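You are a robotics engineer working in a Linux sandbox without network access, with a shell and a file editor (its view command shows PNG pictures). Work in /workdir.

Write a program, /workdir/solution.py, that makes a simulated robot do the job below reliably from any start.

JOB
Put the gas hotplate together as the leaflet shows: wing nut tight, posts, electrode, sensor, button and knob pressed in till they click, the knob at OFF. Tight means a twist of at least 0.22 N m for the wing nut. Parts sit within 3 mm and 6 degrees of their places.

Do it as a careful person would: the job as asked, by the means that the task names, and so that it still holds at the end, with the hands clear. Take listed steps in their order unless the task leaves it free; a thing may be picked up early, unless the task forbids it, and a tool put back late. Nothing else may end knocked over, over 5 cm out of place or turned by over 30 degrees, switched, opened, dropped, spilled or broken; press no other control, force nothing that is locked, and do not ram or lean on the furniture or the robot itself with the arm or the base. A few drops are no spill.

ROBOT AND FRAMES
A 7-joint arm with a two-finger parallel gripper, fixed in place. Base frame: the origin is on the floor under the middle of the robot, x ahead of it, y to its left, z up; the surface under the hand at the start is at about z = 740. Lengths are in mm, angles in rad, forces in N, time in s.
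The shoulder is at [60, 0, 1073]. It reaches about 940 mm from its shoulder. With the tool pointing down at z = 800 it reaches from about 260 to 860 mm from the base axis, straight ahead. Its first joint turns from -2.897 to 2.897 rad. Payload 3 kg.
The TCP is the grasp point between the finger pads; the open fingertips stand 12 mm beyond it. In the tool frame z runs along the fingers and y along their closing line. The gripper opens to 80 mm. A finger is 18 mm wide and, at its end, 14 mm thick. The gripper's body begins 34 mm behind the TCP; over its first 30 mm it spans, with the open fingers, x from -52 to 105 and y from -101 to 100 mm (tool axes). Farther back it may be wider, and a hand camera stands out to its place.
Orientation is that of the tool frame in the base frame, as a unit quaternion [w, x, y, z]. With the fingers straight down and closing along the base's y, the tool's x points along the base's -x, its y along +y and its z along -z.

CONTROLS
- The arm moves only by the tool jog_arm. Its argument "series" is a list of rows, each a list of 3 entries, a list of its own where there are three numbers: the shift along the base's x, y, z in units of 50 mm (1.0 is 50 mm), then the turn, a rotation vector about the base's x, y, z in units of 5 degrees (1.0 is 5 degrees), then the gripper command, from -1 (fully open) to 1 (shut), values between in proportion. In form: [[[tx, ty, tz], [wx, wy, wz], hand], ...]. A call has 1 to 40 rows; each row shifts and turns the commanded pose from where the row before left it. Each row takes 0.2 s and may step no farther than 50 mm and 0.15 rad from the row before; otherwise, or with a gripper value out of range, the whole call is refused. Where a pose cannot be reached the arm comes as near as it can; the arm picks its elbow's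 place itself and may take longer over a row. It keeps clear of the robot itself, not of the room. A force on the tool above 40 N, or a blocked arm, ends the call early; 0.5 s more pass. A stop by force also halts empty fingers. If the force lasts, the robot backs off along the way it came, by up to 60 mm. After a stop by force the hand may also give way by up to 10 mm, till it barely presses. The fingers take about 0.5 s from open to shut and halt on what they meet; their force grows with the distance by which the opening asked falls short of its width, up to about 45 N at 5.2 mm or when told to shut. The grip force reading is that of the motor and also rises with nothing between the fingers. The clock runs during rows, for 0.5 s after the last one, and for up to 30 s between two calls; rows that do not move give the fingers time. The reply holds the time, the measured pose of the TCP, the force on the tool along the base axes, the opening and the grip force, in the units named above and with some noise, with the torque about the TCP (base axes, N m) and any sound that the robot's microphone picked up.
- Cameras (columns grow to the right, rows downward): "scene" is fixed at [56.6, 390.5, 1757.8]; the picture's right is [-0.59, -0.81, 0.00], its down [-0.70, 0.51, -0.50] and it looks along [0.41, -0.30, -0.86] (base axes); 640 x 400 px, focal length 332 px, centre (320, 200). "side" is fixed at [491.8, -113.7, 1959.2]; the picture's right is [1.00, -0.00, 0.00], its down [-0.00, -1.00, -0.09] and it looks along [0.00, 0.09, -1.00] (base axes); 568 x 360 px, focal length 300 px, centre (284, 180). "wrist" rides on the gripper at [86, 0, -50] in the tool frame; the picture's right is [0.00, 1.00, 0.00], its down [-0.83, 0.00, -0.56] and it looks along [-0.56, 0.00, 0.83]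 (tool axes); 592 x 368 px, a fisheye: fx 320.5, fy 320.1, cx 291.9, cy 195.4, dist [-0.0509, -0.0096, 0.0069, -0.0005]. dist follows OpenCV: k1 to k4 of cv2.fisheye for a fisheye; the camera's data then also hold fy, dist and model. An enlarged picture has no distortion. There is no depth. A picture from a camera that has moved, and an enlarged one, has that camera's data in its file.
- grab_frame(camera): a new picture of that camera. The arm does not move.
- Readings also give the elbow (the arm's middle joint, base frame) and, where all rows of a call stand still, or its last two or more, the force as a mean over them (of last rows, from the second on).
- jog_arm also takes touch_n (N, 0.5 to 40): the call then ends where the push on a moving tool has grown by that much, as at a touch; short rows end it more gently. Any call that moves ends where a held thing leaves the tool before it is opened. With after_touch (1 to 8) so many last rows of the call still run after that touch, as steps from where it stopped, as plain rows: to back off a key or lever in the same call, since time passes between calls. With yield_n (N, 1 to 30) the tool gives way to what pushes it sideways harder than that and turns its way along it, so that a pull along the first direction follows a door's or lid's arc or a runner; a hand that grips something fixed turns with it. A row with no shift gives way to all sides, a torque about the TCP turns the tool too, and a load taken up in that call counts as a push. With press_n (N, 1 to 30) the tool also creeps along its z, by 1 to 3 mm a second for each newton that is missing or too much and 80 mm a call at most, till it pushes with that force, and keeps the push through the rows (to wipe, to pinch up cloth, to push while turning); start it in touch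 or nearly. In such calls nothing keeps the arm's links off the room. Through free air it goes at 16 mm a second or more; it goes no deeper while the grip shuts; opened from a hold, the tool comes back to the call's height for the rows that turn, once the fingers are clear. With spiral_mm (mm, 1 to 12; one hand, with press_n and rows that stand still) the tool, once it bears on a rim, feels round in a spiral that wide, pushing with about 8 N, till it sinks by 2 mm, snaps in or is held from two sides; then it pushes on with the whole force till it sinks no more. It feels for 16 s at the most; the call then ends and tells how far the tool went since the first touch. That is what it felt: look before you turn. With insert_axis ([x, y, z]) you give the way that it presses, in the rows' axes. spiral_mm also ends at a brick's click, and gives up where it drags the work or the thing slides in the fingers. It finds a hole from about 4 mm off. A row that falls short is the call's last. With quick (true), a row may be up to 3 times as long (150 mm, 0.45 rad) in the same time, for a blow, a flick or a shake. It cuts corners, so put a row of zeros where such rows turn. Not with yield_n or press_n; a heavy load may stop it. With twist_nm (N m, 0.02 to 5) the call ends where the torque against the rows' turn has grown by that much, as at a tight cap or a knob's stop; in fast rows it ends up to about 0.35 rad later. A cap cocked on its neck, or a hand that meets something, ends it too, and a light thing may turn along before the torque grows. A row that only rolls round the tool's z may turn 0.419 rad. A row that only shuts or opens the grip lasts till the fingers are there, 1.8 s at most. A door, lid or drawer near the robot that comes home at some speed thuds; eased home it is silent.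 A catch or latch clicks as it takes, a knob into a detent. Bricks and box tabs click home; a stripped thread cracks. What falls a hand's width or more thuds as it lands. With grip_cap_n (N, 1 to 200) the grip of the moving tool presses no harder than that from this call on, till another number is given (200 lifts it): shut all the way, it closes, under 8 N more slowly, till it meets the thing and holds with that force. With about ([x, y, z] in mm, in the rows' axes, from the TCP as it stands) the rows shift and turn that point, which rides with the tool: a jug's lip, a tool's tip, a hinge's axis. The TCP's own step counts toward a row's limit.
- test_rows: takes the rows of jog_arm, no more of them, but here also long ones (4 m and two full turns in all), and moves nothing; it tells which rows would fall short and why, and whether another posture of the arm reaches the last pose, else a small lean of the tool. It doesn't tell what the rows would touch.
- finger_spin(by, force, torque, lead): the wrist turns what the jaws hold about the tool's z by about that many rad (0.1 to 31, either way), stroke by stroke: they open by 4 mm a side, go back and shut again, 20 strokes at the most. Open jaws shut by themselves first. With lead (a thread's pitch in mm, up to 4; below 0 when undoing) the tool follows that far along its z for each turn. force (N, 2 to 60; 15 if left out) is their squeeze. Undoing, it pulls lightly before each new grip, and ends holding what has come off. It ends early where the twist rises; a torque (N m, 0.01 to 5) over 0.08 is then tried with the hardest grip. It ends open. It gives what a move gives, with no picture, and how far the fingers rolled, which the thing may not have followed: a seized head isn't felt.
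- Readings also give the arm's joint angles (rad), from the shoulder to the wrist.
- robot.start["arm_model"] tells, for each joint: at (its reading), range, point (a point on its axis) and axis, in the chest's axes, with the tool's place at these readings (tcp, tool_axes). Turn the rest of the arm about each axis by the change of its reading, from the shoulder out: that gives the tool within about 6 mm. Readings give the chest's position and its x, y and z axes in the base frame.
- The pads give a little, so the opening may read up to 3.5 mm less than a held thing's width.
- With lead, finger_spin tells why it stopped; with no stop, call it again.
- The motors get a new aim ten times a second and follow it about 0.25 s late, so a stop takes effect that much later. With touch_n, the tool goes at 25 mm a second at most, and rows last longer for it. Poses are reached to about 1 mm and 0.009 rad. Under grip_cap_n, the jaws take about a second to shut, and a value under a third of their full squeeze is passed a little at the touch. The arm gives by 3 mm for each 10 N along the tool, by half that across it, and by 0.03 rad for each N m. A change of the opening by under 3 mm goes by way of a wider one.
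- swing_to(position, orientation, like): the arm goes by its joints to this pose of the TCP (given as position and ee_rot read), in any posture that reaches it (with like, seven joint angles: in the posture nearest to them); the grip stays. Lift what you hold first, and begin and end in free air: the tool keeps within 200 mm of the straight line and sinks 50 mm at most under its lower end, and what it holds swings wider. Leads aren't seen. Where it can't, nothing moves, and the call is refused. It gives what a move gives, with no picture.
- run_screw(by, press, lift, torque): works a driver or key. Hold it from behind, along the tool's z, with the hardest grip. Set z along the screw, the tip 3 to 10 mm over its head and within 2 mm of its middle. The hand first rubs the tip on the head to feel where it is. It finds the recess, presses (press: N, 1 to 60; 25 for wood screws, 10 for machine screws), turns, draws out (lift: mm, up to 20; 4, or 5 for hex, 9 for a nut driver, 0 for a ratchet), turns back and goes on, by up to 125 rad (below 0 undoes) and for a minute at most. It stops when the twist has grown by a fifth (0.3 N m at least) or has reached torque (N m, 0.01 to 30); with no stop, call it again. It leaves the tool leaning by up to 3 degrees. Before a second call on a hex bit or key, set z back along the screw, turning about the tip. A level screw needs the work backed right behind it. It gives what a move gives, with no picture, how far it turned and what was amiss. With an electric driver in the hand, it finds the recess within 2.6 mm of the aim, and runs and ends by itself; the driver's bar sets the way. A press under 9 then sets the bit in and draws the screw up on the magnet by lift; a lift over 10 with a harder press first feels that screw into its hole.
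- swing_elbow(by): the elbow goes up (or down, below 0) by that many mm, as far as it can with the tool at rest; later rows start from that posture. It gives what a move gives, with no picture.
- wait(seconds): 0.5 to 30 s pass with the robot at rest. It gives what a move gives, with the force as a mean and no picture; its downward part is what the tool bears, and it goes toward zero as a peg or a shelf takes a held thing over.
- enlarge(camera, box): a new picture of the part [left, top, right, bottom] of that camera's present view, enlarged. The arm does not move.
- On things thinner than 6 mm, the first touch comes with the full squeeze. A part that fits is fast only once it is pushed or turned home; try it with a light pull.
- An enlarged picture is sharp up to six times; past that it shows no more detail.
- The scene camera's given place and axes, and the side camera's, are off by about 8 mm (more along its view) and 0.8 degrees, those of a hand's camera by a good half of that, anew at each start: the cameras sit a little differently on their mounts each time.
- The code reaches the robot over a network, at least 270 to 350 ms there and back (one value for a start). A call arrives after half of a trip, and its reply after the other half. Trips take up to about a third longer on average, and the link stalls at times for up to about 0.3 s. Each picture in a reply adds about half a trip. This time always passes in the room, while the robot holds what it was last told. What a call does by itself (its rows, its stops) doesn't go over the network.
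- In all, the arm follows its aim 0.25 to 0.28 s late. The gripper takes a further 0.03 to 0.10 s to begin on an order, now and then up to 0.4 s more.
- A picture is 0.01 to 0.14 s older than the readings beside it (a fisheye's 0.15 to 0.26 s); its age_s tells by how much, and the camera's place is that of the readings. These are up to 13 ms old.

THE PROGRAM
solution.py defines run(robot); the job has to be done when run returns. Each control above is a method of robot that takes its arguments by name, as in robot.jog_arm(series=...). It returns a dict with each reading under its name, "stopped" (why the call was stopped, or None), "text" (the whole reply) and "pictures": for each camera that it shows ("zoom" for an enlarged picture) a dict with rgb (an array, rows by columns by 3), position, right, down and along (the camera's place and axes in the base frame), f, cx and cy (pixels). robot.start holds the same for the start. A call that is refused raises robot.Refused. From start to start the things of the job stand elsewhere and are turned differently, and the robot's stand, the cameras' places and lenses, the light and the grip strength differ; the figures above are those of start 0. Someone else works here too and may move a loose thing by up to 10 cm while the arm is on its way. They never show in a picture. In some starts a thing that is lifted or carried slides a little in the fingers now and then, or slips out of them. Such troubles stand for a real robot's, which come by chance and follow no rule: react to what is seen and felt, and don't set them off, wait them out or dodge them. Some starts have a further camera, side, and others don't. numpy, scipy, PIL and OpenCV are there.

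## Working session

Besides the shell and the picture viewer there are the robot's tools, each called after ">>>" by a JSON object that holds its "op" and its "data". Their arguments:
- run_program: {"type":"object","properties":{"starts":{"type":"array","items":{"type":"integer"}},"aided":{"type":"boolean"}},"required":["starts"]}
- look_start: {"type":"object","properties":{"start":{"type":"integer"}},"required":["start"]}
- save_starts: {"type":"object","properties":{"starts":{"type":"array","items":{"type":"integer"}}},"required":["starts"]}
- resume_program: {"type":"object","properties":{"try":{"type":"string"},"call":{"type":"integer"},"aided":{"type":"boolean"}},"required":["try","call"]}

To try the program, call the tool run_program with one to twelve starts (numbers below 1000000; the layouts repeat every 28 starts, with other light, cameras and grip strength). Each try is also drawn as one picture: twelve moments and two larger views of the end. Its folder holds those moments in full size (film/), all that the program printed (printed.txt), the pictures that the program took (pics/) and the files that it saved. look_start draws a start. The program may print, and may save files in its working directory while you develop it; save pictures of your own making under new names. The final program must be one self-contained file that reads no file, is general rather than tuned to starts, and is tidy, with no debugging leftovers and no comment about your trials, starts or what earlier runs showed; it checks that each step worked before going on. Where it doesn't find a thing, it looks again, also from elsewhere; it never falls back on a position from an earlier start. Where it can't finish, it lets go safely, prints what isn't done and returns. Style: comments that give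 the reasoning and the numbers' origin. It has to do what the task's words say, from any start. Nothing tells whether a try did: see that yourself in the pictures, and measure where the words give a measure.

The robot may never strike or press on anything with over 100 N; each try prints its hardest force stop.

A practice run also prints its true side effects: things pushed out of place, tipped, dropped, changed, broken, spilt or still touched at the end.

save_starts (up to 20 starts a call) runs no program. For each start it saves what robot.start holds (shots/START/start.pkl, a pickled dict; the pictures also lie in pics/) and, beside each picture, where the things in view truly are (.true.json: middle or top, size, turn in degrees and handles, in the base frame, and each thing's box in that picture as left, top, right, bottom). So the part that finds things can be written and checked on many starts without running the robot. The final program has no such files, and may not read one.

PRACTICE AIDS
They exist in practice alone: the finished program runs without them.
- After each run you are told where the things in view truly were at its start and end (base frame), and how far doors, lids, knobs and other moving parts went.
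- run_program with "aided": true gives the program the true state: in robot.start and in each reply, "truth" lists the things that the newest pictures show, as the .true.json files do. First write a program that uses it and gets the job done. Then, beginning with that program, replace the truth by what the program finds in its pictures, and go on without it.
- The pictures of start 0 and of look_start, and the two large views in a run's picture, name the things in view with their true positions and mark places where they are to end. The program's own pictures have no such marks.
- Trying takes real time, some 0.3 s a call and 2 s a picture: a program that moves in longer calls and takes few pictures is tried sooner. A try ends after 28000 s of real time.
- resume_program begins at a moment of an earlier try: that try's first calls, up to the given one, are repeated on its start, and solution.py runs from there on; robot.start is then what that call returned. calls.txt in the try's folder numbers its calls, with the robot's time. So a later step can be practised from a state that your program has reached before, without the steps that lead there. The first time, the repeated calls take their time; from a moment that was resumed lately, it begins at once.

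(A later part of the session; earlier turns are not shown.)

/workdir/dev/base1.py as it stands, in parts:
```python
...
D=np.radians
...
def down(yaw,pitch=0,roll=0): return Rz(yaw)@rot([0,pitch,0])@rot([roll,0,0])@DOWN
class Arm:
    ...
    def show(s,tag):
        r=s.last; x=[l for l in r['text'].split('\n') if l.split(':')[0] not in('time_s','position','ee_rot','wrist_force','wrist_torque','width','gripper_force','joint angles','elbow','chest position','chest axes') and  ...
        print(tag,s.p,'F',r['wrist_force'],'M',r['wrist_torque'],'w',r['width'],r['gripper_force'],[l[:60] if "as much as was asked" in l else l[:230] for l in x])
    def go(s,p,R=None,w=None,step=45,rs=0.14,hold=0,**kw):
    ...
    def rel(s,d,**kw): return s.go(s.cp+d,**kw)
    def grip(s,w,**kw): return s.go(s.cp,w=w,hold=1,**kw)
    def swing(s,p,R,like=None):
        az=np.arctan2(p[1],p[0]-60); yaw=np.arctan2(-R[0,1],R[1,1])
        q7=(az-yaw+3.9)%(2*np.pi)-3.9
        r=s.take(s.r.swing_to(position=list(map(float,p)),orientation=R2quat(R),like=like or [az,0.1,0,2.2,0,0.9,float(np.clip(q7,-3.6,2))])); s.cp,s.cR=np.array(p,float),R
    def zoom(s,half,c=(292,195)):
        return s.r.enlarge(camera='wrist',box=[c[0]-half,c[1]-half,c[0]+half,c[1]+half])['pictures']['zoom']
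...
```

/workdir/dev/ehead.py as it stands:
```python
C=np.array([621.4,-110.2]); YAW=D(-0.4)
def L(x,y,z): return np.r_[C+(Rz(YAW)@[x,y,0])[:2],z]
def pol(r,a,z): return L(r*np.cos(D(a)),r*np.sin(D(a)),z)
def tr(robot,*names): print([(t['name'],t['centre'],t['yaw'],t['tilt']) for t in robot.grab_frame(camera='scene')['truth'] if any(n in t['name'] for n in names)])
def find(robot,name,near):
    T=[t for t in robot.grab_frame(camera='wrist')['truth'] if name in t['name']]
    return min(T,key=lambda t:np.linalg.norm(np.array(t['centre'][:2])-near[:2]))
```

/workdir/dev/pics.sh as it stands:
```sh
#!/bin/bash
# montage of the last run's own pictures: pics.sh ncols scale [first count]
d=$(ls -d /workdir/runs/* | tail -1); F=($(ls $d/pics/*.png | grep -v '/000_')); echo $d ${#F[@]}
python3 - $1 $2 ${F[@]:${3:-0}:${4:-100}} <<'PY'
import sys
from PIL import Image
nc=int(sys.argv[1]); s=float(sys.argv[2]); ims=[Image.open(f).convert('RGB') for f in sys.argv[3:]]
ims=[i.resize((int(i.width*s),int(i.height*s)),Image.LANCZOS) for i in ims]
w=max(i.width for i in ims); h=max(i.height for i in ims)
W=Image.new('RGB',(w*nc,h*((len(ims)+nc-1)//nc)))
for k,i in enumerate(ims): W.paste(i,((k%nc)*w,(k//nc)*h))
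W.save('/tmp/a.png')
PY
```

>>> {"op": "resume_program", "data": {"try": "012_start0", "call": 71, "aided": true}}

```text
start 0: the program ran to its end; ended at 344 s after 10 calls; force stops 2, the hardest at 40 N; side effects: gas clamp is still touched; picture: runs/013_start0/film.png
truly, at the start (base frame, mm): gas hotplate drum middle [583.0, -110.0, 784.0], turned -91.0 degrees; burner hub middle [386.0, 81.0, 754.0], turned -75.0 degrees; burner arm middle [395.0, -299.0, 747.0], turned 166.0 degrees; burner arm middle [626.0, -528.0, 747.0], turned 130.0 degrees; burner arm middle [798.0, -392.0, 747.0], turned -167.0 degrees; burner arm middle [352.0, -146.0, 747.0], turned 62.0 degrees; burner arm middle [587.0, -309.0, 762.0], turned -119.0 degrees; burner arm middle [736.0, -325.0, 751.0], turned 5.0 degrees; burner cover middle [393.0, 428.0, 745.0], turned -42.0 degrees; crepe plate middle [624.0, 279.0, 752.0], turned -93.0 degrees; wing nut middle [394.0, 238.0, 749.0], turned -71.0 degrees; plate post middle [565.0, -444.0, 788.0], turned -94.0 degrees; plate post middle [609.0, -448.0, 788.0], turned -94.0 degrees; plate post middle [654.0, -451.0, 788.0], turned -94.0 degrees; spark electrode middle [520.0, -441.0, 776.0], turned -94.0 degrees; flame sensor middle [475.0, -438.0, 776.0], turned -94.0 degrees
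truly, at the end (base frame, mm): gas hotplate drum middle [583.0, -110.0, 784.0], turned -91.0 degrees; burner hub middle [621.0, -111.0, 776.0], turned -91.0 degrees; burner arm middle [395.0, -299.0, 747.0], turned 166.0 degrees; burner arm middle [626.0, -528.0, 747.0], turned 130.0 degrees; burner arm middle [798.0, -392.0, 747.0], turned -167.0 degrees; burner arm middle [352.0, -146.0, 747.0], turned 62.0 degrees; burner arm middle [566.0, -142.0, 792.0], turned -150.0 degrees; burner arm middle [736.0, -325.0, 751.0], turned 5.0 degrees; burner cover middle [622.0, -110.0, 805.0], turned -58.0 degrees; crepe plate middle [624.0, 279.0, 752.0], turned -93.0 degrees; wing nut middle [622.0, -110.0, 822.0], turned -180.0 degrees; plate post middle [565.0, -444.0, 788.0], turned -94.0 degrees; plate post middle [609.0, -448.0, 788.0], turned -94.0 degrees; plate post middle [654.0, -451.0, 788.0], turned -94.0 degrees; spark electrode middle [520.0, -441.0, 776.0], turned -94.0 degrees; flame sensor middle [475.0, -438.0, 776.0], turned -94.0 degrees
press [ 621.8 -110.7  838.4] F [-3.1, 0.0, 4.4] M [-0.01, 0.08, -0.04] w 16.6 42.5 ['mean force: [-1.71, -0.32, 3.3]', 'stops so far: 2, the hardest at 40 N']
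spin [ 621.7 -110.   831.2] F [-1.1, -0.5, 0.5] M [0.03, 0.0, -0.02] w 47.4 0.0 ['mean force: [0.1, 0.15, 0.05]', 'stops so far: 2, the hardest at 40 N', 'fingers rolled: 16.232', 'strokes: 6']
254, 0.002]
wrist_force: [-1.1, -0.5, 0.5]
mean force: [0.1, 0.15, 0.05]
wrist_torque: [0.03, 0.0, -0.02]
width: 47.4
gripper_force: 0.0
joint angles: [0.419, 0.55, -0.599, 2.114, 0.531, 0.625, 2.073]
elbow: [280.7, 46.6, 1306.1]
chest position: [-0.0, 0.0, 1072.9]
chest axes: [[1.0, 0.0, 0.0], [0.0, 1.0, 0.0], [0.0, 0.0, 1.0]]
stops so far: 2, the hardest at 40 N
fingers rolled: 16.232
strokes: 6
[('gas hotplate drum', [583.0, -110.0, 784.0], -91.0, 0), ('burner cover', [622.0, -110.0, 806.0], -85.0, 10), ('wing nut', [622.0, -110.0, 828.0], 53.0, 0)]
spin [ 621.4 -110.1  827.3] F [-0.6, -0.1, 0.1] M [0.02, -0.01, -0.01] w 48.0 0.0 ['mean force: [-0.07, 0.01, 0.23]', 'stops so far: 2, the hardest at 40 N', 'fingers rolled: 15.708', 'strokes: 5']
, 0.002]
wrist_force: [-0.6, -0.1, 0.1]
mean force: [-0.07, 0.01, 0.23]
wrist_torque: [0.02, -0.01, -0.01]
width: 48.0
gripper_force: 0.0
joint angles: [0.424, 0.559, -0.6, 2.115, 0.538, 0.613, 2.072]
elbow: [285.3, 51.7, 1303.5]
chest position: [-0.0, 0.0, 1072.9]
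chest axes: [[1.0, 0.0, 0.0], [0.0, 1.0, 0.0], [0.0, 0.0, 1.0]]
stops so far: 2, the hardest at 40 N
fingers rolled: 15.708
strokes: 5
[('gas hotplate drum', [583.0, -110.0, 784.0], -91.0, 0), ('burner cover', [622.0, -110.0, 806.0], -170.0, 10), ('wing nut', [622.0, -110.0, 825.0], -116.0, 0)]
spin [ 622.  -110.5  828. ] F [0.1, 0.3, 0.1] M [0.02, 0.01, 0.0] w 47.6 0.1 ['mean force: [-0.02, 0.16, 0.31]', 'stops so far: 2, the hardest at 40 N', 'fingers rolled: 13.334', 'strokes: 6', 'stopped: it turns too hard, or the strokes slip, at about 0.31 N m']
31]
wrist_torque: [0.02, 0.01, 0.0]
width: 47.6
gripper_force: 0.1
joint angles: [-0.019, 0.464, -0.168, 2.136, 0.136, 0.545, 0.284]
elbow: [275.6, -18.7, 1320.2]
chest position: [-0.0, 0.0, 1072.9]
chest axes: [[1.0, 0.0, 0.0], [0.0, 1.0, 0.0], [0.0, 0.0, 1.0]]
stops so far: 2, the hardest at 40 N
fingers rolled: 13.334
strokes: 6
stopped: it turns too hard, or the strokes slip, at about 0.31 N m
[('gas hotplate drum', [583.0, -110.0, 784.0], -91.0, 0), ('burner cover', [622.0, -110.0, 806.0], -58.0, 11), ('wing nut', [622.0, -110.0, 822.0], -180.0, 0)]
```

```bash
cd /workdir; tail -14 runs/013_start0/calls.txt | cut -c1-200; cat > dev/e3.py <<'E'
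def run(robot):
    a=Arm(robot); a.g=1-47/40
    a.rel([0,0,100]); a.grip(36)
    def peg(name,src,zg,dst,ztip,yaw,yaw2):
        # ztip: height of the grip above the pin's tip
        a.swing([src[0],src[1],1000],down(yaw)); a.grip(36); a.go([src[0],src[1],870]); a.zoom(170); a.go([src[0],src[1],zg],step=15,hold=2); a.show('at '+name); a.grip(0); a.show('grip'); a.zoom(170)
        a.rel([0,0,20],step=5,hold=2); a.show('pull'); a.go([src[0],src[1],1000]); a.zoom(170)
        a.swing(np.r_[dst[:2],1000],down(yaw2)); a.go(dst+[0,0,ztip+6],hold=2); a.zoom(170); a.show('over')
        for i in range(12):
            a.rel([0,0,-2.5],step=1.25,hold=3); a.show('in')
            if a.last['wrist_force'][2]>25 or a.last['stopped']: break
        a.zoom(170); a.grip(30); a.rel([0,0,100]); a.zoom(170); tr(robot,name,'drum')
    peg('electrode',[520,-441],786,L(-72,0,780),38,D(-4),D(0))
    peg('sensor',[475,-438],782,L(33,-60.5,780),34,D(-4),D(120))
    peg('post',[565,-444],815,pol(118,-120,774),65,D(-4),D(-30))
E
cat dev/base1.py dev/ehead.py dev/e3.py > solution.py
```

```text
68 105.9 s jog_arm
69 108.2 s jog_arm
70 108.6 s enlarge
71 111.0 s jog_arm
72 112.7 s jog_arm
73 175.2 s finger_spin
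74 175.6 s enlarge
75 176.2 s grab_frame
76 248.0 s finger_spin
77 248.4 s enlarge
78 249.0 s grab_frame
79 343.1 s finger_spin
80 343.4 s enlarge
81 344.0 s grab_frame
```

>>> {"op": "resume_program", "data": {"try": "013_start0", "call": 79, "aided": true}}

```text
start 0: the program ran to its end; ended at 457 s after 92 calls; force stops 0; side effects: none; picture: runs/014_start0/film.png
truly, at the start (base frame, mm): gas hotplate drum middle [583.0, -110.0, 784.0], turned -91.0 degrees; burner hub middle [386.0, 81.0, 754.0], turned -75.0 degrees; burner arm middle [395.0, -299.0, 747.0], turned 166.0 degrees; burner arm middle [626.0, -528.0, 747.0], turned 130.0 degrees; burner arm middle [798.0, -392.0, 747.0], turned -167.0 degrees; burner arm middle [352.0, -146.0, 747.0], turned 62.0 degrees; burner arm middle [587.0, -309.0, 762.0], turned -119.0 degrees; burner arm middle [736.0, -325.0, 751.0], turned 5.0 degrees; burner cover middle [393.0, 428.0, 745.0], turned -42.0 degrees; crepe plate middle [624.0, 279.0, 752.0], turned -93.0 degrees; wing nut middle [394.0, 238.0, 749.0], turned -71.0 degrees; plate post middle [565.0, -444.0, 788.0], turned -94.0 degrees; plate post middle [609.0, -448.0, 788.0], turned -94.0 degrees; plate post middle [654.0, -451.0, 788.0], turned -94.0 degrees; spark electrode middle [520.0, -441.0, 776.0], turned -94.0 degrees; flame sensor middle [475.0, -438.0, 776.0], turned -94.0 degrees
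truly, at the end (base frame, mm): gas hotplate drum middle [583.0, -110.0, 784.0], turned -90.0 degrees; burner hub middle [621.0, -110.0, 776.0], turned -90.0 degrees; burner arm middle [395.0, -299.0, 747.0], turned 166.0 degrees; burner arm middle [626.0, -528.0, 747.0], turned 130.0 degrees; burner arm middle [798.0, -392.0, 747.0], turned -167.0 degrees; burner arm middle [352.0, -146.0, 747.0], turned 62.0 degrees; burner arm middle [566.0, -142.0, 791.0], turned -151.0 degrees; burner arm middle [736.0, -325.0, 751.0], turned 5.0 degrees; burner cover middle [622.0, -110.0, 806.0], turned -88.0 degrees; crepe plate middle [624.0, 279.0, 752.0], turned -93.0 degrees; wing nut middle [622.0, -110.0, 823.0], turned 64.0 degrees; plate post middle [562.0, -212.0, 803.0], turned -121.0 degrees; plate post middle [609.0, -448.0, 788.0], turned -94.0 degrees; plate post middle [654.0, -451.0, 788.0], turned -94.0 degrees; spark electrode middle [549.0, -109.0, 796.0], turned -91.0 degrees; flame sensor middle [657.0, -173.0, 796.0], turned 30.0 degrees
 0.0, 0.02] w 15.4 45.2 ['mean force: [0.38, -0.03, 0.04]', 'stops so far: 2, the hardest at 40 N']
pull [ 565.  -443.9  834.6] F [-0.4, 0.6, -1.7] M [-0.02, 0.0, 0.02] w 15.4 44.9 ['mean force: [-0.4, 0.2, -0.86]', 'stops so far: 2, the hardest at 40 N']
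over [ 560.7 -212.7  844. ] F [0.4, 0.1, -0.2] M [0.04, 0.01, 0.05] w 15.4 44.9 ['mean force: [0.73, -0.4, -1.3]', 'stops so far: 2, the hardest at 40 N']
in [ 561.3 -211.7  842.6] F [0.5, -0.4, -0.6] M [0.01, 0.0, 0.0] w 15.4 45.3 ['mean force: [0.04, -0.27, -0.96]', 'stops so far: 2, the hardest at 40 N']
in [ 561.4 -212.   839.9] F [0.3, 0.3, -1.2] M [0.03, 0.03, 0.01] w 15.4 45.4 ['mean force: [0.22, 0.11, -0.87]', 'stops so far: 2, the hardest at 40 N']
in [ 561.4 -212.1  838.1] F [1.5, 0.3, -0.7] M [-0.01, -0.04, 0.0] w 15.4 45.1 ['mean force: [0.85, -0.15, -0.28]', 'stops so far: 2, the hardest at 40 N']
in [ 561.8 -212.2  835.9] F [1.9, -0.6, -0.5] M [-0.04, -0.12, -0.01] w 15.4 45.1 ['mean force: [1.39, -0.51, -0.44]', 'stops so far: 2, the hardest at 40 N']
in [ 561.9 -212.2  832.6] F [0.5, -0.2, -1.6] M [0.01, -0.04, -0.01] w 15.4 45.3 ['mean force: [0.17, 0.23, -1.02]', 'stops so far: 2, the hardest at 40 N']
in [ 562.2 -212.2  830.2] F [0.6, 0.2, -0.9] M [-0.02, -0.03, -0.03] w 15.4 45.0 ['mean force: [-0.25, -0.13, -0.67]', 'stops so far: 2, the hardest at 40 N']
in [ 562.2 -212.2  830.2] F [-2.2, 0.5, 3.8] M [-0.04, 0.1, -0.03] w 15.4 44.7 ['mean force: [-1.5, 0.55, 4.46]', 'stops so far: 2, the hardest at 40 N']
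in [ 562.2 -212.2  830.1] F [-4.6, 1.0, 11.8] M [-0.09, 0.15, 0.01] w 15.4 45.3 ['mean force: [-3.92, 1.72, 11.1]', 'stops so far: 2, the hardest at 40 N']
in [ 562.2 -212.2  830.1] F [-6.3, 1.8, 15.8] M [-0.11, 0.21, -0.02] w 15.4 44.9 ['mean force: [-5.73, 2.65, 15.8]', 'stops so far: 2, the hardest at 40 N']
in [ 562.2 -212.2  830.1] F [-7.3, 3.4, 20.1] M [-0.07, 0.24, -0.04] w 15.4 44.7 ['mean force: [-7.38, 3.47, 20.31]', 'stops so far: 2, the hardest at 40 N']
in [ 562.3 -212.2  830. ] F [-6.5, 3.2, 23.8] M [-0.12, 0.31, -0.07] w 15.4 45.1 ['mean force: [-6.62, 2.71, 23.51]', 'stops so far: 2, the hardest at 40 N']
in [ 562.3 -212.1  830. ] F [-8.7, 4.4, 29.5] M [-0.13, 0.39, -0.08] w 15.4 44.8 ['mean force: [-8.82, 3.88, 30.53]', 'stops so far: 2, the hardest at 40 N']
[('gas hotplate drum', [583.0, -110.0, 784.0], -90.0, 0), ('plate post', [562.0, -212.0, 803.0], -121.0, 0), ('plate post', [609.0, -448.0, 788.0], -94.0, 0), ('plate post', [654.0, -451.0, 788.0], -94.0, 0)]
```

```bash
cd /workdir; d=$(ls -d runs/* | tail -1); cut -c1-210 $d/printed.txt | sed "s/'stops so far[^']*'//"; dev/pics.sh 7 0.45
```

```text
at electrode [ 520.4 -441.5  786.2] F [-0.1, -0.7, -0.8] M [-0.03, 0.0, 0.0] w 36.3 0.1 ['mean force: [0.27, -0.15, -0.01]', ]
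grip [ 520.3 -441.4  786. ] F [0.2, -0.8, -0.3] M [0.02, 0.03, 0.0] w 12.0 44.9 ['mean force: [0.06, -0.01, 0.3]', ]
pull [ 520.  -441.6  806.3] F [-0.7, 0.2, 0.6] M [-0.02, 0.04, 0.03] w 12.0 45.4 ['mean force: [0.38, 0.24, -0.45]', ]
over [ 550.7 -110.1  825. ] F [0.0, 0.0, -0.4] M [0.0, 0.0, 0.0] w 12.0 44.7 ['mean force: [0.34, -0.23, -0.68]', ]
in [ 549.9 -109.7  822.6] F [0.2, 0.6, -0.1] M [-0.02, 0.01, -0.01] w 12.0 45.1 ['mean force: [0.02, 0.08, 0.29]', ]
in [ 549.6 -109.5  819.7] F [-0.9, 0.7, -0.2] M [0.03, -0.01, 0.04] w 12.0 44.9 ['mean force: [-0.03, -0.09, -0.19]', ]
in [ 550.4 -108.9  816.6] F [-0.2, -1.2, 0.0] M [-0.01, -0.02, 0.02] w 12.0 45.3 ['mean force: [0.13, -0.57, 0.41]', ]
in [ 550.2 -109.3  814.3] F [0.6, 1.1, 0.3] M [0.01, 0.0, 0.03] w 12.0 44.8 ['mean force: [0.75, 0.55, -0.06]', ]
in [ 550.1 -109.3  811.9] F [0.2, -0.4, -0.5] M [0.0, -0.01, 0.0] w 12.0 44.6 ['mean force: [0.0, 0.15, -0.18]', ]
in [ 550.2 -109.7  809.5] F [1.4, 2.4, -0.2] M [0.07, -0.04, 0.03] w 12.0 44.8 ['mean force: [1.21, 1.77, -0.59]', ]
in [ 550.1 -109.4  806.9] F [0.2, 0.3, 1.5] M [-0.01, -0.03, 0.02] w 12.0 45.5 ['mean force: [1.05, -0.06, 0.65]', ]
in [ 550.1 -109.2  805.8] F [-0.5, 0.5, 3.8] M [0.07, 0.03, 0.01] w 12.0 44.9 ['mean force: [-0.46, -0.04, 3.66]', 'heard: snap', ]
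in [ 550.1 -109.2  805.8] F [0.4, -0.6, 9.4] M [0.0, 0.1, -0.03] w 12.0 44.8 ['mean force: [-0.27, -0.76, 9.39]', ]
in [ 550.1 -109.2  805.8] F [-2.5, 0.3, 14.0] M [0.01, 0.12, 0.0] w 12.0 45.0 ['mean force: [-2.56, -0.53, 14.46]', ]
in [ 550.1 -109.3  805.9] F [-2.4, 2.2, 18.7] M [0.06, 0.14, 0.03] w 12.0 44.8 ['mean force: [-2.47, 1.77, 18.91]', ]
in [ 550.2 -109.3  805.9] F [-6.0, 3.1, 25.6] M [0.08, 0.16, -0.02] w 12.0 44.9 ['mean force: [-5.42, 2.42, 25.82]', ]
[('gas hotplate drum', [583.0, -110.0, 784.0], -90.0, 0), ('spark electrode', [549.0, -109.0, 796.0], -91.0, 0)]
at sensor [ 474.5 -438.9  782.7] F [0.4, 0.8, -0.3] M [-0.01, -0.01, 0.0] w 35.8 0.1 ['mean force: [0.17, -0.44, -0.12]', ]
grip [ 474.5 -438.7  782.7] F [-0.2, 0.8, -0.3] M [0.02, -0.01, 0.04] w 10.8 45.1 ['mean force: [-0.08, 0.24, -0.04]', ]
pull [ 474.4 -438.4  802.3] F [-0.3, -0.4, 0.2] M [0.02, 0.03, -0.02] w 10.8 45.3 ['mean force: [0.29, -0.18, -0.1]', ]
over [ 654.4 -169.8  821.5] F [-0.4, -0.4, -0.1] M [0.02, -0.01, -0.01] w 10.8 45.7 ['mean force: [0.36, -0.27, -0.84]', ]
in [ 654.5 -169.9  818. ] F [0.6, -0.9, -0.3] M [0.0, 0.04, 0.01] w 10.8 44.4 ['mean force: [-0.33, -0.03, 0.02]', ]
in [ 654.  -170.6  816.2] F [0.4, 0.5, 2.0] M [0.01, 0.0, 0.03] w 10.8 44.7 ['mean force: [-0.57, 0.05, 1.59]', ]
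in [ 654.1 -170.6  816.2] F [-1.7, 0.2, 6.9] M [-0.01, 0.1, 0.03] w 10.8 44.6 ['mean force: [-1.87, 0.47, 6.92]', ]
in [ 654.5 -170.7  816.1] F [-3.7, 1.0, 12.2] M [0.05, 0.12, 0.0] w 10.8 44.4 ['mean force: [-4.09, 0.96, 12.83]', ]
in [ 655.  -170.8  816. ] F [-2.8, 1.0, 16.2] M [0.04, 0.1, 0.0] w 10.8 44.9 ['mean force: [-3.04, 0.43, 16.05]', ]
in [ 655.8 -172.   807.1] F [5.9, -3.3, 2.6] M [-0.07, -0.17, -0.05] w 10.8 44.9 ['mean force: [5.67, -3.32, 2.02]', ]
in [ 656.2 -172.1  804.9] F [4.5, -2.4, 2.1] M [-0.07, -0.09, -0.04] w 10.8 45.1 ['mean force: [4.81, -2.81, 1.39]', ]
in [ 656.2 -172.2  803.5] F [6.2, -2.0, 2.1] M [-0.02, -0.14, -0.02] w 10.8 45.7 ['mean force: [5.96, -1.02, 2.46]', ]
in [ 656.6 -172.3  802.6] F [5.9, -2.6, 4.6] M [0.06, 0.01, -0.01] w 10.8 44.7 ['mean force: [6.85, -2.27, 6.13]', 'heard: snap', ]
in [ 656.6 -172.3  802.6] F [4.1, -2.2, 10.8] M [0.05, 0.01, -0.01] w 10.8 44.6 ['mean force: [5.15, -1.37, 10.18]', ]
in [ 656.6 -172.3  802.6] F [1.9, -2.6, 14.8] M [0.07, 0.01, 0.02] w 10.8 45.2 ['mean force: [1.85, -1.93, 14.74]', ]
in [ 656.7 -172.3  802.6] F [-0.9, -1.3, 21.4] M [0.05, 0.06, 0.0] w 10.8 45.1 ['mean force: [-0.79, -1.26, 20.81]', ]
[('gas hotplate drum', [583.0, -110.0, 784.0], -90.0, 0), ('flame sensor', [657.0, -173.0, 796.0], 30.0, 0)]
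at post [ 565.9 -444.6  814.5] F [0.8, -0.4, 0.1] M [0.02, 0.0, -0.01] w 35.7 0.1 ['mean force: [-0.04, 0.0, -0.22]', ]
grip [ 565.9 -444.6  814.5] F [0.2, 0.0, 0.0] M [0.01, 0.0, 0.02] w 15.4 45.2 ['mean force: [0.38, -0.03, 0.04]', ]
pull [ 565.  -443.9  834.6] F [-0.4, 0.6, -1.7] M [-0.02, 0.0, 0.02] w 15.4 44.9 ['mean force: [-0.4, 0.2, -0.86]', ]
over [ 560.7 -212.7  844. ] F [0.4, 0.1, -0.2] M [0.04, 0.01, 0.05] w 15.4 44.9 ['mean force: [0.73, -0.4, -1.3]', ]
in [ 561.3 -211.7  842.6] F [0.5, -0.4, -0.6] M [0.01, 0.0, 0.0] w 15.4 45.3 ['mean force: [0.04, -0.27, -0.96]', ]
in [ 561.4 -212.   839.9] F [0.3, 0.3, -1.2] M [0.03, 0.03, 0.01] w 15.4 45.4 ['mean force: [0.22, 0.11, -0.87]', ]
in [ 561.4 -212.1  838.1] F [1.5, 0.3, -0.7] M [-0.01, -0.04, 0.0] w 15.4 45.1 ['mean force: [0.85, -0.15, -0.28]', ]
in [ 561.8 -212.2  835.9] F [1.9, -0.6, -0.5] M [-0.04, -0.12, -0.01] w 15.4 45.1 ['mean force: [1.39, -0.51, -0.44]', ]
in [ 561.9 -212.2  832.6] F [0.5, -0.2, -1.6] M [0.01, -0.04, -0.01] w 15.4 45.3 ['mean force: [0.17, 0.23, -1.02]', ]
in [ 562.2 -212.2  830.2] F [0.6, 0.2, -0.9] M [-0.02, -0.03, -0.03] w 15.4 45.0 ['mean force: [-0.25, -0.13, -0.67]', ]
in [ 562.2 -212.2  830.2] F [-2.2, 0.5, 3.8] M [-0.04, 0.1, -0.03] w 15.4 44.7 ['mean force: [-1.5, 0.55, 4.46]', ]
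in [ 562.2 -212.2  830.1] F [-4.6, 1.0, 11.8] M [-0.09, 0.15, 0.01] w 15.4 45.3 ['mean force: [-3.92, 1.72, 11.1]', ]
in [ 562.2 -212.2  830.1] F [-6.3, 1.8, 15.8] M [-0.11, 0.21, -0.02] w 15.4 44.9 ['mean force: [-5.73, 2.65, 15.8]', ]
in [ 562.2 -212.2  830.1] F [-7.3, 3.4, 20.1] M [-0.07, 0.24, -0.04] w 15.4 44.7 ['mean force: [-7.38, 3.47, 20.31]', ]
in [ 562.3 -212.2  830. ] F [-6.5, 3.2, 23.8] M [-0.12, 0.31, -0.07] w 15.4 45.1 ['mean force: [-6.62, 2.71, 23.51]', ]
in [ 562.3 -212.1  830. ] F [-8.7, 4.4, 29.5] M [-0.13, 0.39, -0.08] w 15.4 44.8 ['mean force: [-8.82, 3.88, 30.53]', ]
[('gas hotplate drum', [583.0, -110.0, 784.0], -90.0, 0), ('plate post', [562.0, -212.0, 803.0], -121.0, 0), ('plate post', [609.0, -448.0, 788.0], -94.0, 0), ('plate post', [654.0, -451.0, 788.0], -94.0, 0)]
/workdir/runs/014_start0 21
```

View /tmp/a.png

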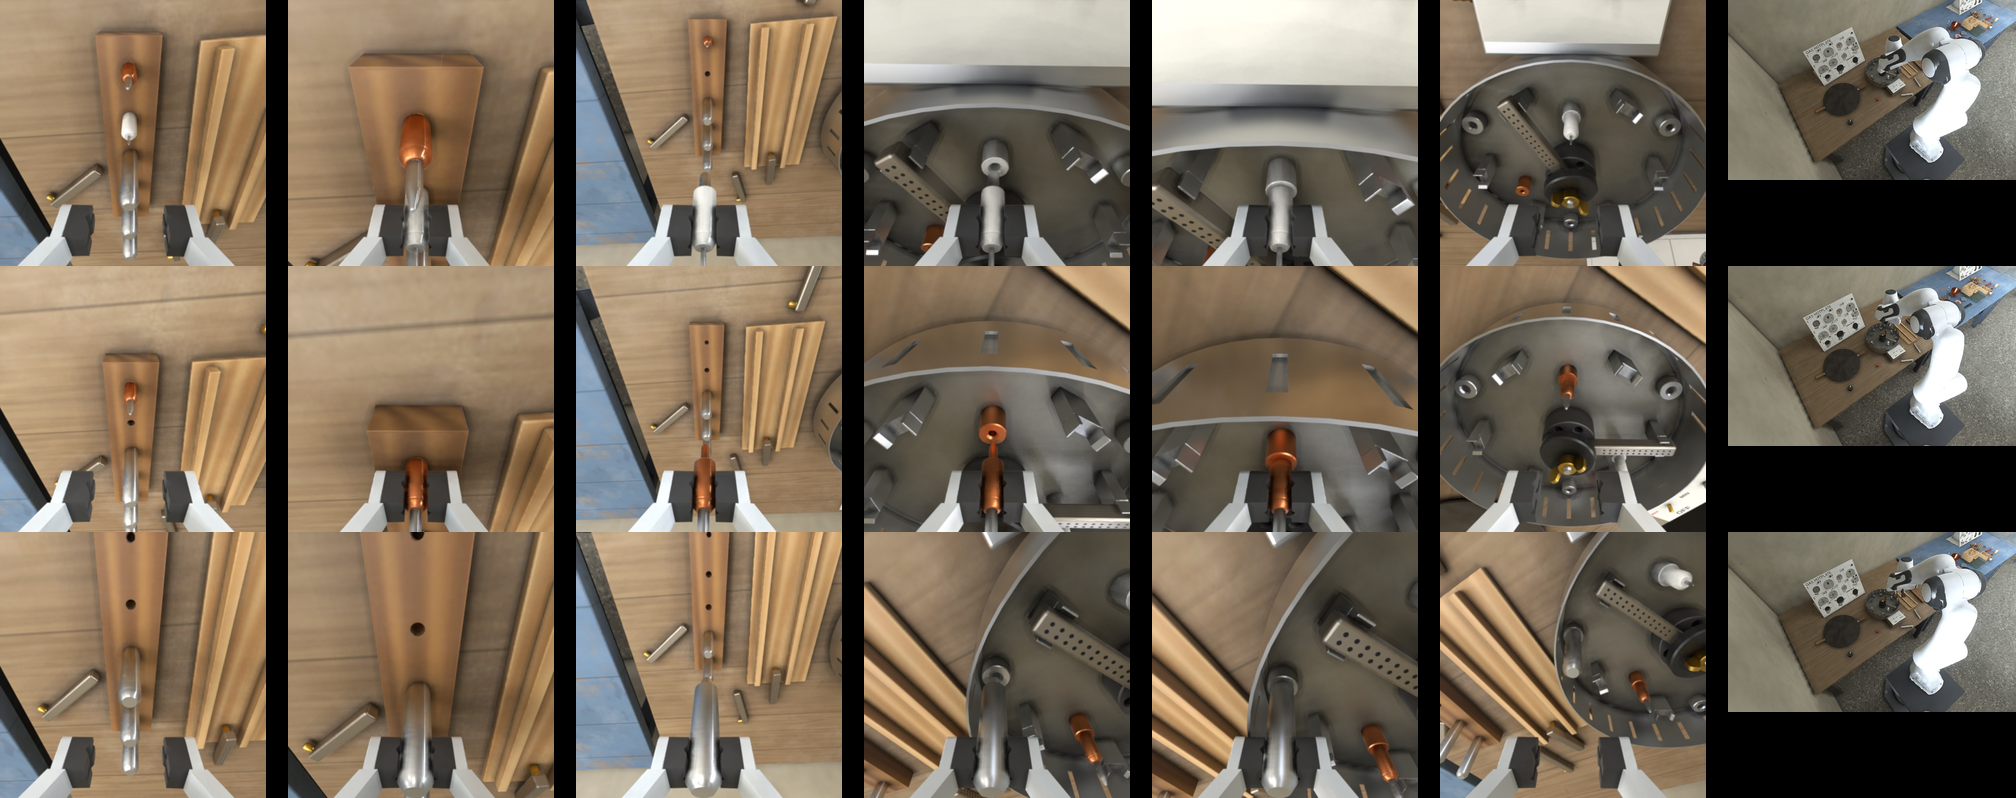

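```bash
cd /workdir; tail -2 runs/014_start0/calls.txt | cut -c1-200
cat > dev/e4.py <<'E'
def run(robot):
    a=Arm(robot); a.g=1-30/40
    def press(n=10,lim=22,s=2.5):
        for i in range(n):
            a.rel([0,0,-s],step=1.25,hold=3); a.show('in')
            if a.last['wrist_force'][2]>lim or a.last['stopped']: break
    p=pol(118,-120,0)
    a.go([p[0],p[1],900],down(D(60))); a.go([p[0],p[1],831],step=15); a.grip(0); a.show('grip'); press(4); a.grip(30); a.rel([0,0,80]); tr(robot,'post')
    def peg(name,src,zg,dst,ztip,yaw,yaw2,w):
        a.swing([src[0],src[1],1000],down(yaw)); a.grip(w); a.go([src[0],src[1],870]); a.go([src[0],src[1],zg],step=15,hold=2); a.grip(0); a.show('grip'); 
        a.rel([0,0,20],step=5,hold=2); a.go([src[0],src[1],1000]); a.zoom(170)
        a.swing(np.r_[dst[:2],1000],down(yaw2)); a.go(dst+[0,0,ztip+6],hold=2); a.zoom(170)
        press(16); a.zoom(170); tr(robot,name,'drum'); a.grip(w); a.rel([0,0,100]); a.zoom(170); tr(robot,name,'drum')
    peg('button',[455,63],754,L(-172.5,-35,815),14,D(0),D(0),40)
    peg('knob',[425,326],758,L(-172.5,25,815),18,D(32+90-180),D(-180),60)
E
cat dev/base1.py dev/ehead.py dev/e4.py > solution.py; cat > dev/last.sh <<'E'
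d=$(ls -d /workdir/runs/* | tail -1); sed -e "s/'stops so far[^']*'//" -e "s/mean force/mf/" $d/printed.txt | cut -c1-${1:-200}
E
chmod +x dev/last.sh
```

```text
170 455.9 s enlarge
171 456.5 s grab_frame
```

```bash
cd /workdir; sed -i 's/D(32+90-180),D(-180),60/D(60),D(-62.4),60/' dev/e4.py; cat dev/base1.py dev/ehead.py dev/e4.py > solution.py
```

```text
(no output)
```

>>> {"op": "resume_program", "data": {"try": "014_start0", "call": 169, "aided": true}}

```text
start 0: the program ran to its end; ended at 579 s after 70 calls; force stops 2, the hardest at 40 N; side effects: none; picture: runs/015_start0/film.png
truly, at the start (base frame, mm): gas hotplate drum middle [583.0, -110.0, 784.0], turned -91.0 degrees; burner hub middle [386.0, 81.0, 754.0], turned -75.0 degrees; burner arm middle [395.0, -299.0, 747.0], turned 166.0 degrees; burner arm middle [626.0, -528.0, 747.0], turned 130.0 degrees; burner arm middle [798.0, -392.0, 747.0], turned -167.0 degrees; burner arm middle [352.0, -146.0, 747.0], turned 62.0 degrees; burner arm middle [587.0, -309.0, 762.0], turned -119.0 degrees; burner arm middle [736.0, -325.0, 751.0], turned 5.0 degrees; burner cover middle [393.0, 428.0, 745.0], turned -42.0 degrees; crepe plate middle [624.0, 279.0, 752.0], turned -93.0 degrees; wing nut middle [394.0, 238.0, 749.0], turned -71.0 degrees; plate post middle [565.0, -444.0, 788.0], turned -94.0 degrees; plate post middle [609.0, -448.0, 788.0], turned -94.0 degrees; plate post middle [654.0, -451.0, 788.0], turned -94.0 degrees; spark electrode middle [520.0, -441.0, 776.0], turned -94.0 degrees; flame sensor middle [475.0, -438.0, 776.0], turned -94.0 degrees
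truly, at the end (base frame, mm): gas hotplate drum middle [583.0, -110.0, 784.0], turned -90.0 degrees; burner hub middle [621.0, -110.0, 776.0], turned -90.0 degrees; burner arm middle [395.0, -299.0, 747.0], turned 166.0 degrees; burner arm middle [626.0, -528.0, 747.0], turned 130.0 degrees; burner arm middle [798.0, -392.0, 747.0], turned -167.0 degrees; burner arm middle [352.0, -146.0, 747.0], turned 62.0 degrees; burner arm middle [566.0, -142.0, 791.0], turned -150.0 degrees; burner arm middle [736.0, -325.0, 751.0], turned 5.0 degrees; burner cover middle [622.0, -110.0, 806.0], turned -87.0 degrees; crepe plate middle [624.0, 279.0, 752.0], turned -93.0 degrees; wing nut middle [622.0, -110.0, 823.0], turned 65.0 degrees; plate post middle [562.0, -212.0, 802.0], turned -120.0 degrees; plate post middle [609.0, -448.0, 788.0], turned -94.0 degrees; plate post middle [654.0, -451.0, 788.0], turned -94.0 degrees; spark electrode middle [550.0, -109.0, 796.0], turned -89.0 degrees; flame sensor middle [657.0, -172.0, 796.0], turned 31.0 degrees
01] w 17.8 45.2 ['mean force: [-23.05, 0.85, 20.7]', 'stops so far: 2, the hardest at 40 N']
in [ 441.6 -143.6  804.5] F [-26.0, -1.2, 21.6] M [0.02, 0.04, -0.04] w 17.8 44.6 ['mean force: [-26.75, -0.98, 21.92]', 'stops so far: 2, the hardest at 40 N']
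in [ 440.8 -143.5  802.2] F [-27.7, -0.6, 21.6] M [-0.01, 0.05, 0.0] w 17.9 45.0 ['mean force: [-28.68, -0.88, 21.38]', 'stops so far: 2, the hardest at 40 N']
[('gas hotplate drum', [577.0, -109.0, 790.0], -90.0, 8)]
[('gas hotplate drum', [583.0, -110.0, 784.0], -90.0, 0)]
grip [425.3 325.5 758.8] F [0.0, 0.4, -0.1] M [0.01, 0.03, 0.01] w 0.0 34.4 ['mean force: [-0.16, -0.07, -0.08]', 'stops so far: 3, the hardest at 40 N']
in [448.2 -84.5 836.9] F [-0.2, 0.2, 0.0] M [0.0, 0.04, -0.01] w 0.0 34.1 ['mean force: [0.37, -0.07, 0.02]', 'stops so far: 3, the hardest at 40 N']
in [448.4 -84.  833.6] F [0.4, 0.1, 0.1] M [0.0, -0.02, 0.0] w 0.0 34.9 ['mean force: [0.0, -0.03, -0.18]', 'stops so far: 3, the hardest at 40 N']
in [449.7 -84.2 832. ] F [0.1, 0.0, -0.4] M [0.01, 0.01, 0.0] w 0.0 34.4 ['mean force: [0.24, 0.27, 0.16]', 'stops so far: 3, the hardest at 40 N']
in [449.7 -84.1 829.8] F [0.2, 0.3, -0.1] M [-0.01, -0.03, -0.01] w 0.0 34.6 ['mean force: [0.19, 0.04, -0.11]', 'stops so far: 3, the hardest at 40 N']
in [449.7 -83.9 826.8] F [0.2, 0.0, -0.2] M [-0.02, -0.03, 0.04] w 0.0 34.5 ['mean force: [0.02, -0.03, -0.13]', 'stops so far: 3, the hardest at 40 N']
in [449.7 -83.8 824.6] F [0.3, -0.4, 0.4] M [-0.02, -0.03, 0.01] w 0.0 34.2 ['mean force: [0.24, -0.24, 0.05]', 'stops so far: 3, the hardest at 40 N']
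in [449.9 -83.9 822.8] F [0.3, 0.3, 1.9] M [-0.02, 0.0, 0.0] w 0.0 34.8 ['mean force: [-0.51, -0.04, 2.22]', 'stops so far: 3, the hardest at 40 N']
in [450.  -84.  822.4] F [-3.4, 1.6, 8.8] M [-0.03, 0.05, 0.0] w 0.0 34.4 ['mean force: [-3.86, 1.85, 8.31]', 'stops so far: 3, the hardest at 40 N']
in [448.4 -84.2 820.8] F [-5.2, 1.1, 9.2] M [0.05, 0.05, 0.01] w 0.0 34.8 ['mean force: [-4.35, 1.91, 8.87]', 'stops so far: 3, the hardest at 40 N']
in [448.7 -84.1 818.6] F [1.1, 0.7, 3.4] M [0.01, 0.0, -0.03] w 5.6 25.2 ['mean force: [-6.33, 1.15, 10.88]', 'stops so far: 4, the hardest at 40 N', 'stopped in row 4: the force on the tool passed its limit at 40 N (the readings are from after the stop); the commanded pose is now the measured one']
[('gas hotplate drum', [583.0, -110.0, 784.0], -90.0, 0), ('gas knob', [470.0, 392.0, 751.0], 33.0, 0)]
[('gas hotplate drum', [583.0, -110.0, 784.0], -90.0, 0)]
```

```bash
cd /workdir; dev/last.sh; dev/pics.sh 6 0.5 1
```

```text
grip [ 561.5 -210.9  833.3] F [0.2, -0.7, -0.3] M [-0.01, 0.01, 0.0] w 15.3 44.8 ['mf: [-0.15, 0.04, 0.11]', ]
in [ 561.7 -211.2  832.2] F [2.7, -1.6, 1.0] M [0.07, 0.13, 0.01] w 15.1 44.9 ['mf: [2.44, -1.61, 1.83]', 'heard: snap', ]
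in [ 561.8 -211.2  832.2] F [-2.1, 0.7, 9.1] M [0.07, 0.13, 0.02] w 15.1 44.4 ['mf: [-2.89, 0.95, 9.08]', ]
in [ 561.8 -211.3  832.1] F [-4.7, 2.1, 14.1] M [0.1, 0.16, -0.01] w 15.1 44.9 ['mf: [-4.54, 1.87, 13.86]', ]
in [ 561.8 -211.3  832.1] F [-7.9, 2.3, 21.0] M [0.08, 0.14, 0.02] w 15.1 44.8 ['mf: [-7.34, 3.29, 20.28]', ]
[('plate post', [561.0, -212.0, 802.0], -120.0, 0), ('plate post', [609.0, -448.0, 788.0], -94.0, 0), ('plate post', [654.0, -451.0, 788.0], -94.0, 0)]
grip [454.7  63.1 754.2] F [-1.0, -0.1, -0.3] M [0.01, 0.02, 0.0] w 17.8 45.1 ['mf: [0.19, 0.04, 0.16]', ]
in [ 447.9 -143.3  833.9] F [-0.1, -0.9, 0.1] M [-0.01, -0.02, 0.01] w 17.8 44.9 ['mf: [0.05, 0.25, -0.14]', ]
in [ 448.  -143.2  830.9] F [-0.1, -0.7, -0.5] M [0.01, -0.02, 0.04] w 17.8 45.1 ['mf: [-0.02, 0.12, 0.19]', ]
in [ 449.7 -143.1  827.4] F [-0.3, 0.6, 0.9] M [0.01, 0.0, -0.01] w 17.8 45.5 ['mf: [0.1, 0.1, -0.12]', ]
in [ 448.7 -143.9  825. ] F [0.4, -0.6, -0.3] M [0.0, 0.02, -0.01] w 17.8 44.7 ['mf: [0.1, -0.06, -0.62]', ]
in [ 448.9 -144.   823.2] F [0.1, 0.4, -0.1] M [0.02, 0.02, 0.01] w 17.8 44.8 ['mf: [0.15, 0.02, -0.02]', ]
in [ 448.6 -144.   821. ] F [-0.2, -0.2, -0.6] M [0.0, 0.0, 0.02] w 17.8 44.9 ['mf: [-0.29, 0.13, 0.15]', ]
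in [ 447.8 -143.   818.6] F [-2.1, -1.4, -0.3] M [-0.03, -0.02, 0.02] w 17.8 45.0 ['mf: [-1.52, -1.77, 0.23]', ]
in [ 448.1 -143.4  816.4] F [-3.7, -1.3, 1.0] M [-0.04, 0.01, -0.01] w 17.8 45.2 ['mf: [-3.88, -1.58, 0.9]', ]
in [ 448.2 -143.3  815.4] F [-5.0, -1.1, 5.1] M [-0.01, 0.01, 0.0] w 17.8 45.0 ['mf: [-4.91, -0.74, 5.06]', ]
in [ 447.6 -143.5  814.3] F [-6.6, 1.1, 8.9] M [0.03, 0.01, -0.01] w 17.8 45.0 ['mf: [-7.03, 0.07, 9.88]', 'heard: snap', ]
in [ 447.1 -143.4  813.5] F [-11.4, 2.1, 15.2] M [0.07, -0.02, -0.03] w 17.8 45.5 ['mf: [-11.09, 2.13, 15.43]', ]
in [ 445.5 -143.6  811.5] F [-12.3, 1.3, 15.6] M [0.0, -0.06, 0.01] w 17.8 44.6 ['mf: [-12.54, 0.16, 16.17]', ]
in [ 444.4 -143.4  809.7] F [-17.6, 1.5, 19.5] M [-0.02, 0.01, 0.02] w 17.8 45.0 ['mf: [-17.9, 1.56, 18.98]', ]
in [ 442.8 -143.3  806.7] F [-22.3, 1.4, 21.3] M [0.03, 0.02, 0.01] w 17.8 45.2 ['mf: [-23.05, 0.85, 20.7]', ]
in [ 441.6 -143.6  804.5] F [-26.0, -1.2, 21.6] M [0.02, 0.04, -0.04] w 17.8 44.6 ['mf: [-26.75, -0.98, 21.92]', ]
in [ 440.8 -143.5  802.2] F [-27.7, -0.6, 21.6] M [-0.01, 0.05, 0.0] w 17.9 45.0 ['mf: [-28.68, -0.88, 21.38]', ]
[('gas hotplate drum', [577.0, -109.0, 790.0], -90.0, 8)]
[('gas hotplate drum', [583.0, -110.0, 784.0], -90.0, 0)]
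grip [425.3 325.5 758.8] F [0.0, 0.4, -0.1] M [0.01, 0.03, 0.01] w 0.0 34.4 ['mf: [-0.16, -0.07, -0.08]', ]
in [448.2 -84.5 836.9] F [-0.2, 0.2, 0.0] M [0.0, 0.04, -0.01] w 0.0 34.1 ['mf: [0.37, -0.07, 0.02]', ]
in [448.4 -84.  833.6] F [0.4, 0.1, 0.1] M [0.0, -0.02, 0.0] w 0.0 34.9 ['mf: [0.0, -0.03, -0.18]', ]
in [449.7 -84.2 832. ] F [0.1, 0.0, -0.4] M [0.01, 0.01, 0.0] w 0.0 34.4 ['mf: [0.24, 0.27, 0.16]', ]
in [449.7 -84.1 829.8] F [0.2, 0.3, -0.1] M [-0.01, -0.03, -0.01] w 0.0 34.6 ['mf: [0.19, 0.04, -0.11]', ]
in [449.7 -83.9 826.8] F [0.2, 0.0, -0.2] M [-0.02, -0.03, 0.04] w 0.0 34.5 ['mf: [0.02, -0.03, -0.13]', ]
in [449.7 -83.8 824.6] F [0.3, -0.4, 0.4] M [-0.02, -0.03, 0.01] w 0.0 34.2 ['mf: [0.24, -0.24, 0.05]', ]
in [449.9 -83.9 822.8] F [0.3, 0.3, 1.9] M [-0.02, 0.0, 0.0] w 0.0 34.8 ['mf: [-0.51, -0.04, 2.22]', ]
in [450.  -84.  822.4] F [-3.4, 1.6, 8.8] M [-0.03, 0.05, 0.0] w 0.0 34.4 ['mf: [-3.86, 1.85, 8.31]', ]
in [448.4 -84.2 820.8] F [-5.2, 1.1, 9.2] M [0.05, 0.05, 0.01] w 0.0 34.8 ['mf: [-4.35, 1.91, 8.87]', ]
in [448.7 -84.1 818.6] F [1.1, 0.7, 3.4] M [0.01, 0.0, -0.03] w 5.6 25.2 ['mf: [-6.33, 1.15, 10.88]', , 'stopped in row 4: the force on the tool passed its limit at 40 N (the readings are from after t
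[('gas hotplate drum', [583.0, -110.0, 784.0], -90.0, 0), ('gas knob', [470.0, 392.0, 751.0], 33.0, 0)]
[('gas hotplate drum', [583.0, -110.0, 784.0], -90.0, 0)]
/workdir/runs/015_start0 13
```

View /tmp/a.png

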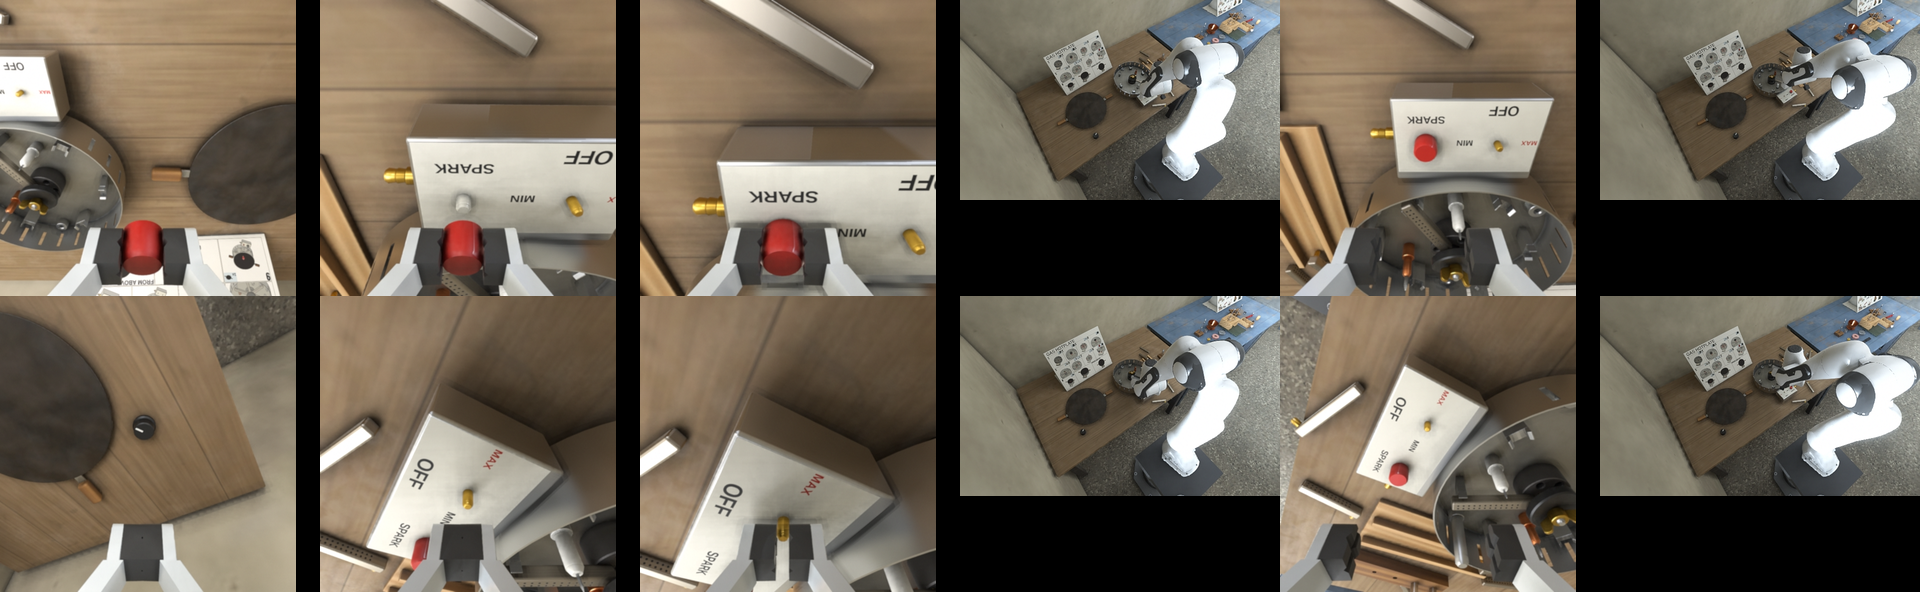

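```bash
cd /workdir; tail -2 runs/015_start0/calls.txt | cut -c1-200
cat > dev/e5.py <<'E'
def run(robot):
    a=Arm(robot); a.g=1-60/40
    def press(n=10,lim=15,s=2.5,v=True):
        for i in range(n):
            a.rel([0,0,-s],step=1.25,hold=3)
            if v or 'snap' in a.last['text']: a.show('in')
            if a.last['wrist_force'][2]>lim or a.last['stopped'] or 'snap' in a.last['text']: break
    def peg(name,src,zg,dst,ztip,yaw,yaw2,w,v):
        a.swing([src[0],src[1],1000],down(yaw)); a.grip(w); a.go([src[0],src[1],870]); t=find(robot,name,np.array(src)); src=t['centre']; a.go([src[0],src[1],870]); a.go([src[0],src[1],zg],step=15,hold=2); a.grip(0); a.show('grip'); 
        a.rel([0,0,20],step=5,hold=2); a.go([src[0],src[1],1000])
        a.swing(np.r_[dst[:2],1000],down(yaw2)); a.go(dst+[0,0,ztip+6],hold=2)
        if v: a.zoom(170)
        press(16,v=v); a.grip(w); a.rel([0,0,100]); a.zoom(170); tr(robot,name,'drum')
    peg('post',[609,-448],815,pol(118,120,776),65,D(-4),D(-60),30,False)
    peg('post',[654,-451],815,pol(118,0,776),65,D(-4),D(0),30,False)
    peg('knob',[470,392],758,L(-172.5,25,812),18,D(60),D(-62.4),60,True)
    a.swing([615,110,1000],down(D(-93)))
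E
cat dev/base1.py dev/ehead.py dev/e5.py > solution.py
```

```text
238 577.7 s enlarge
239 578.4 s grab_frame
```

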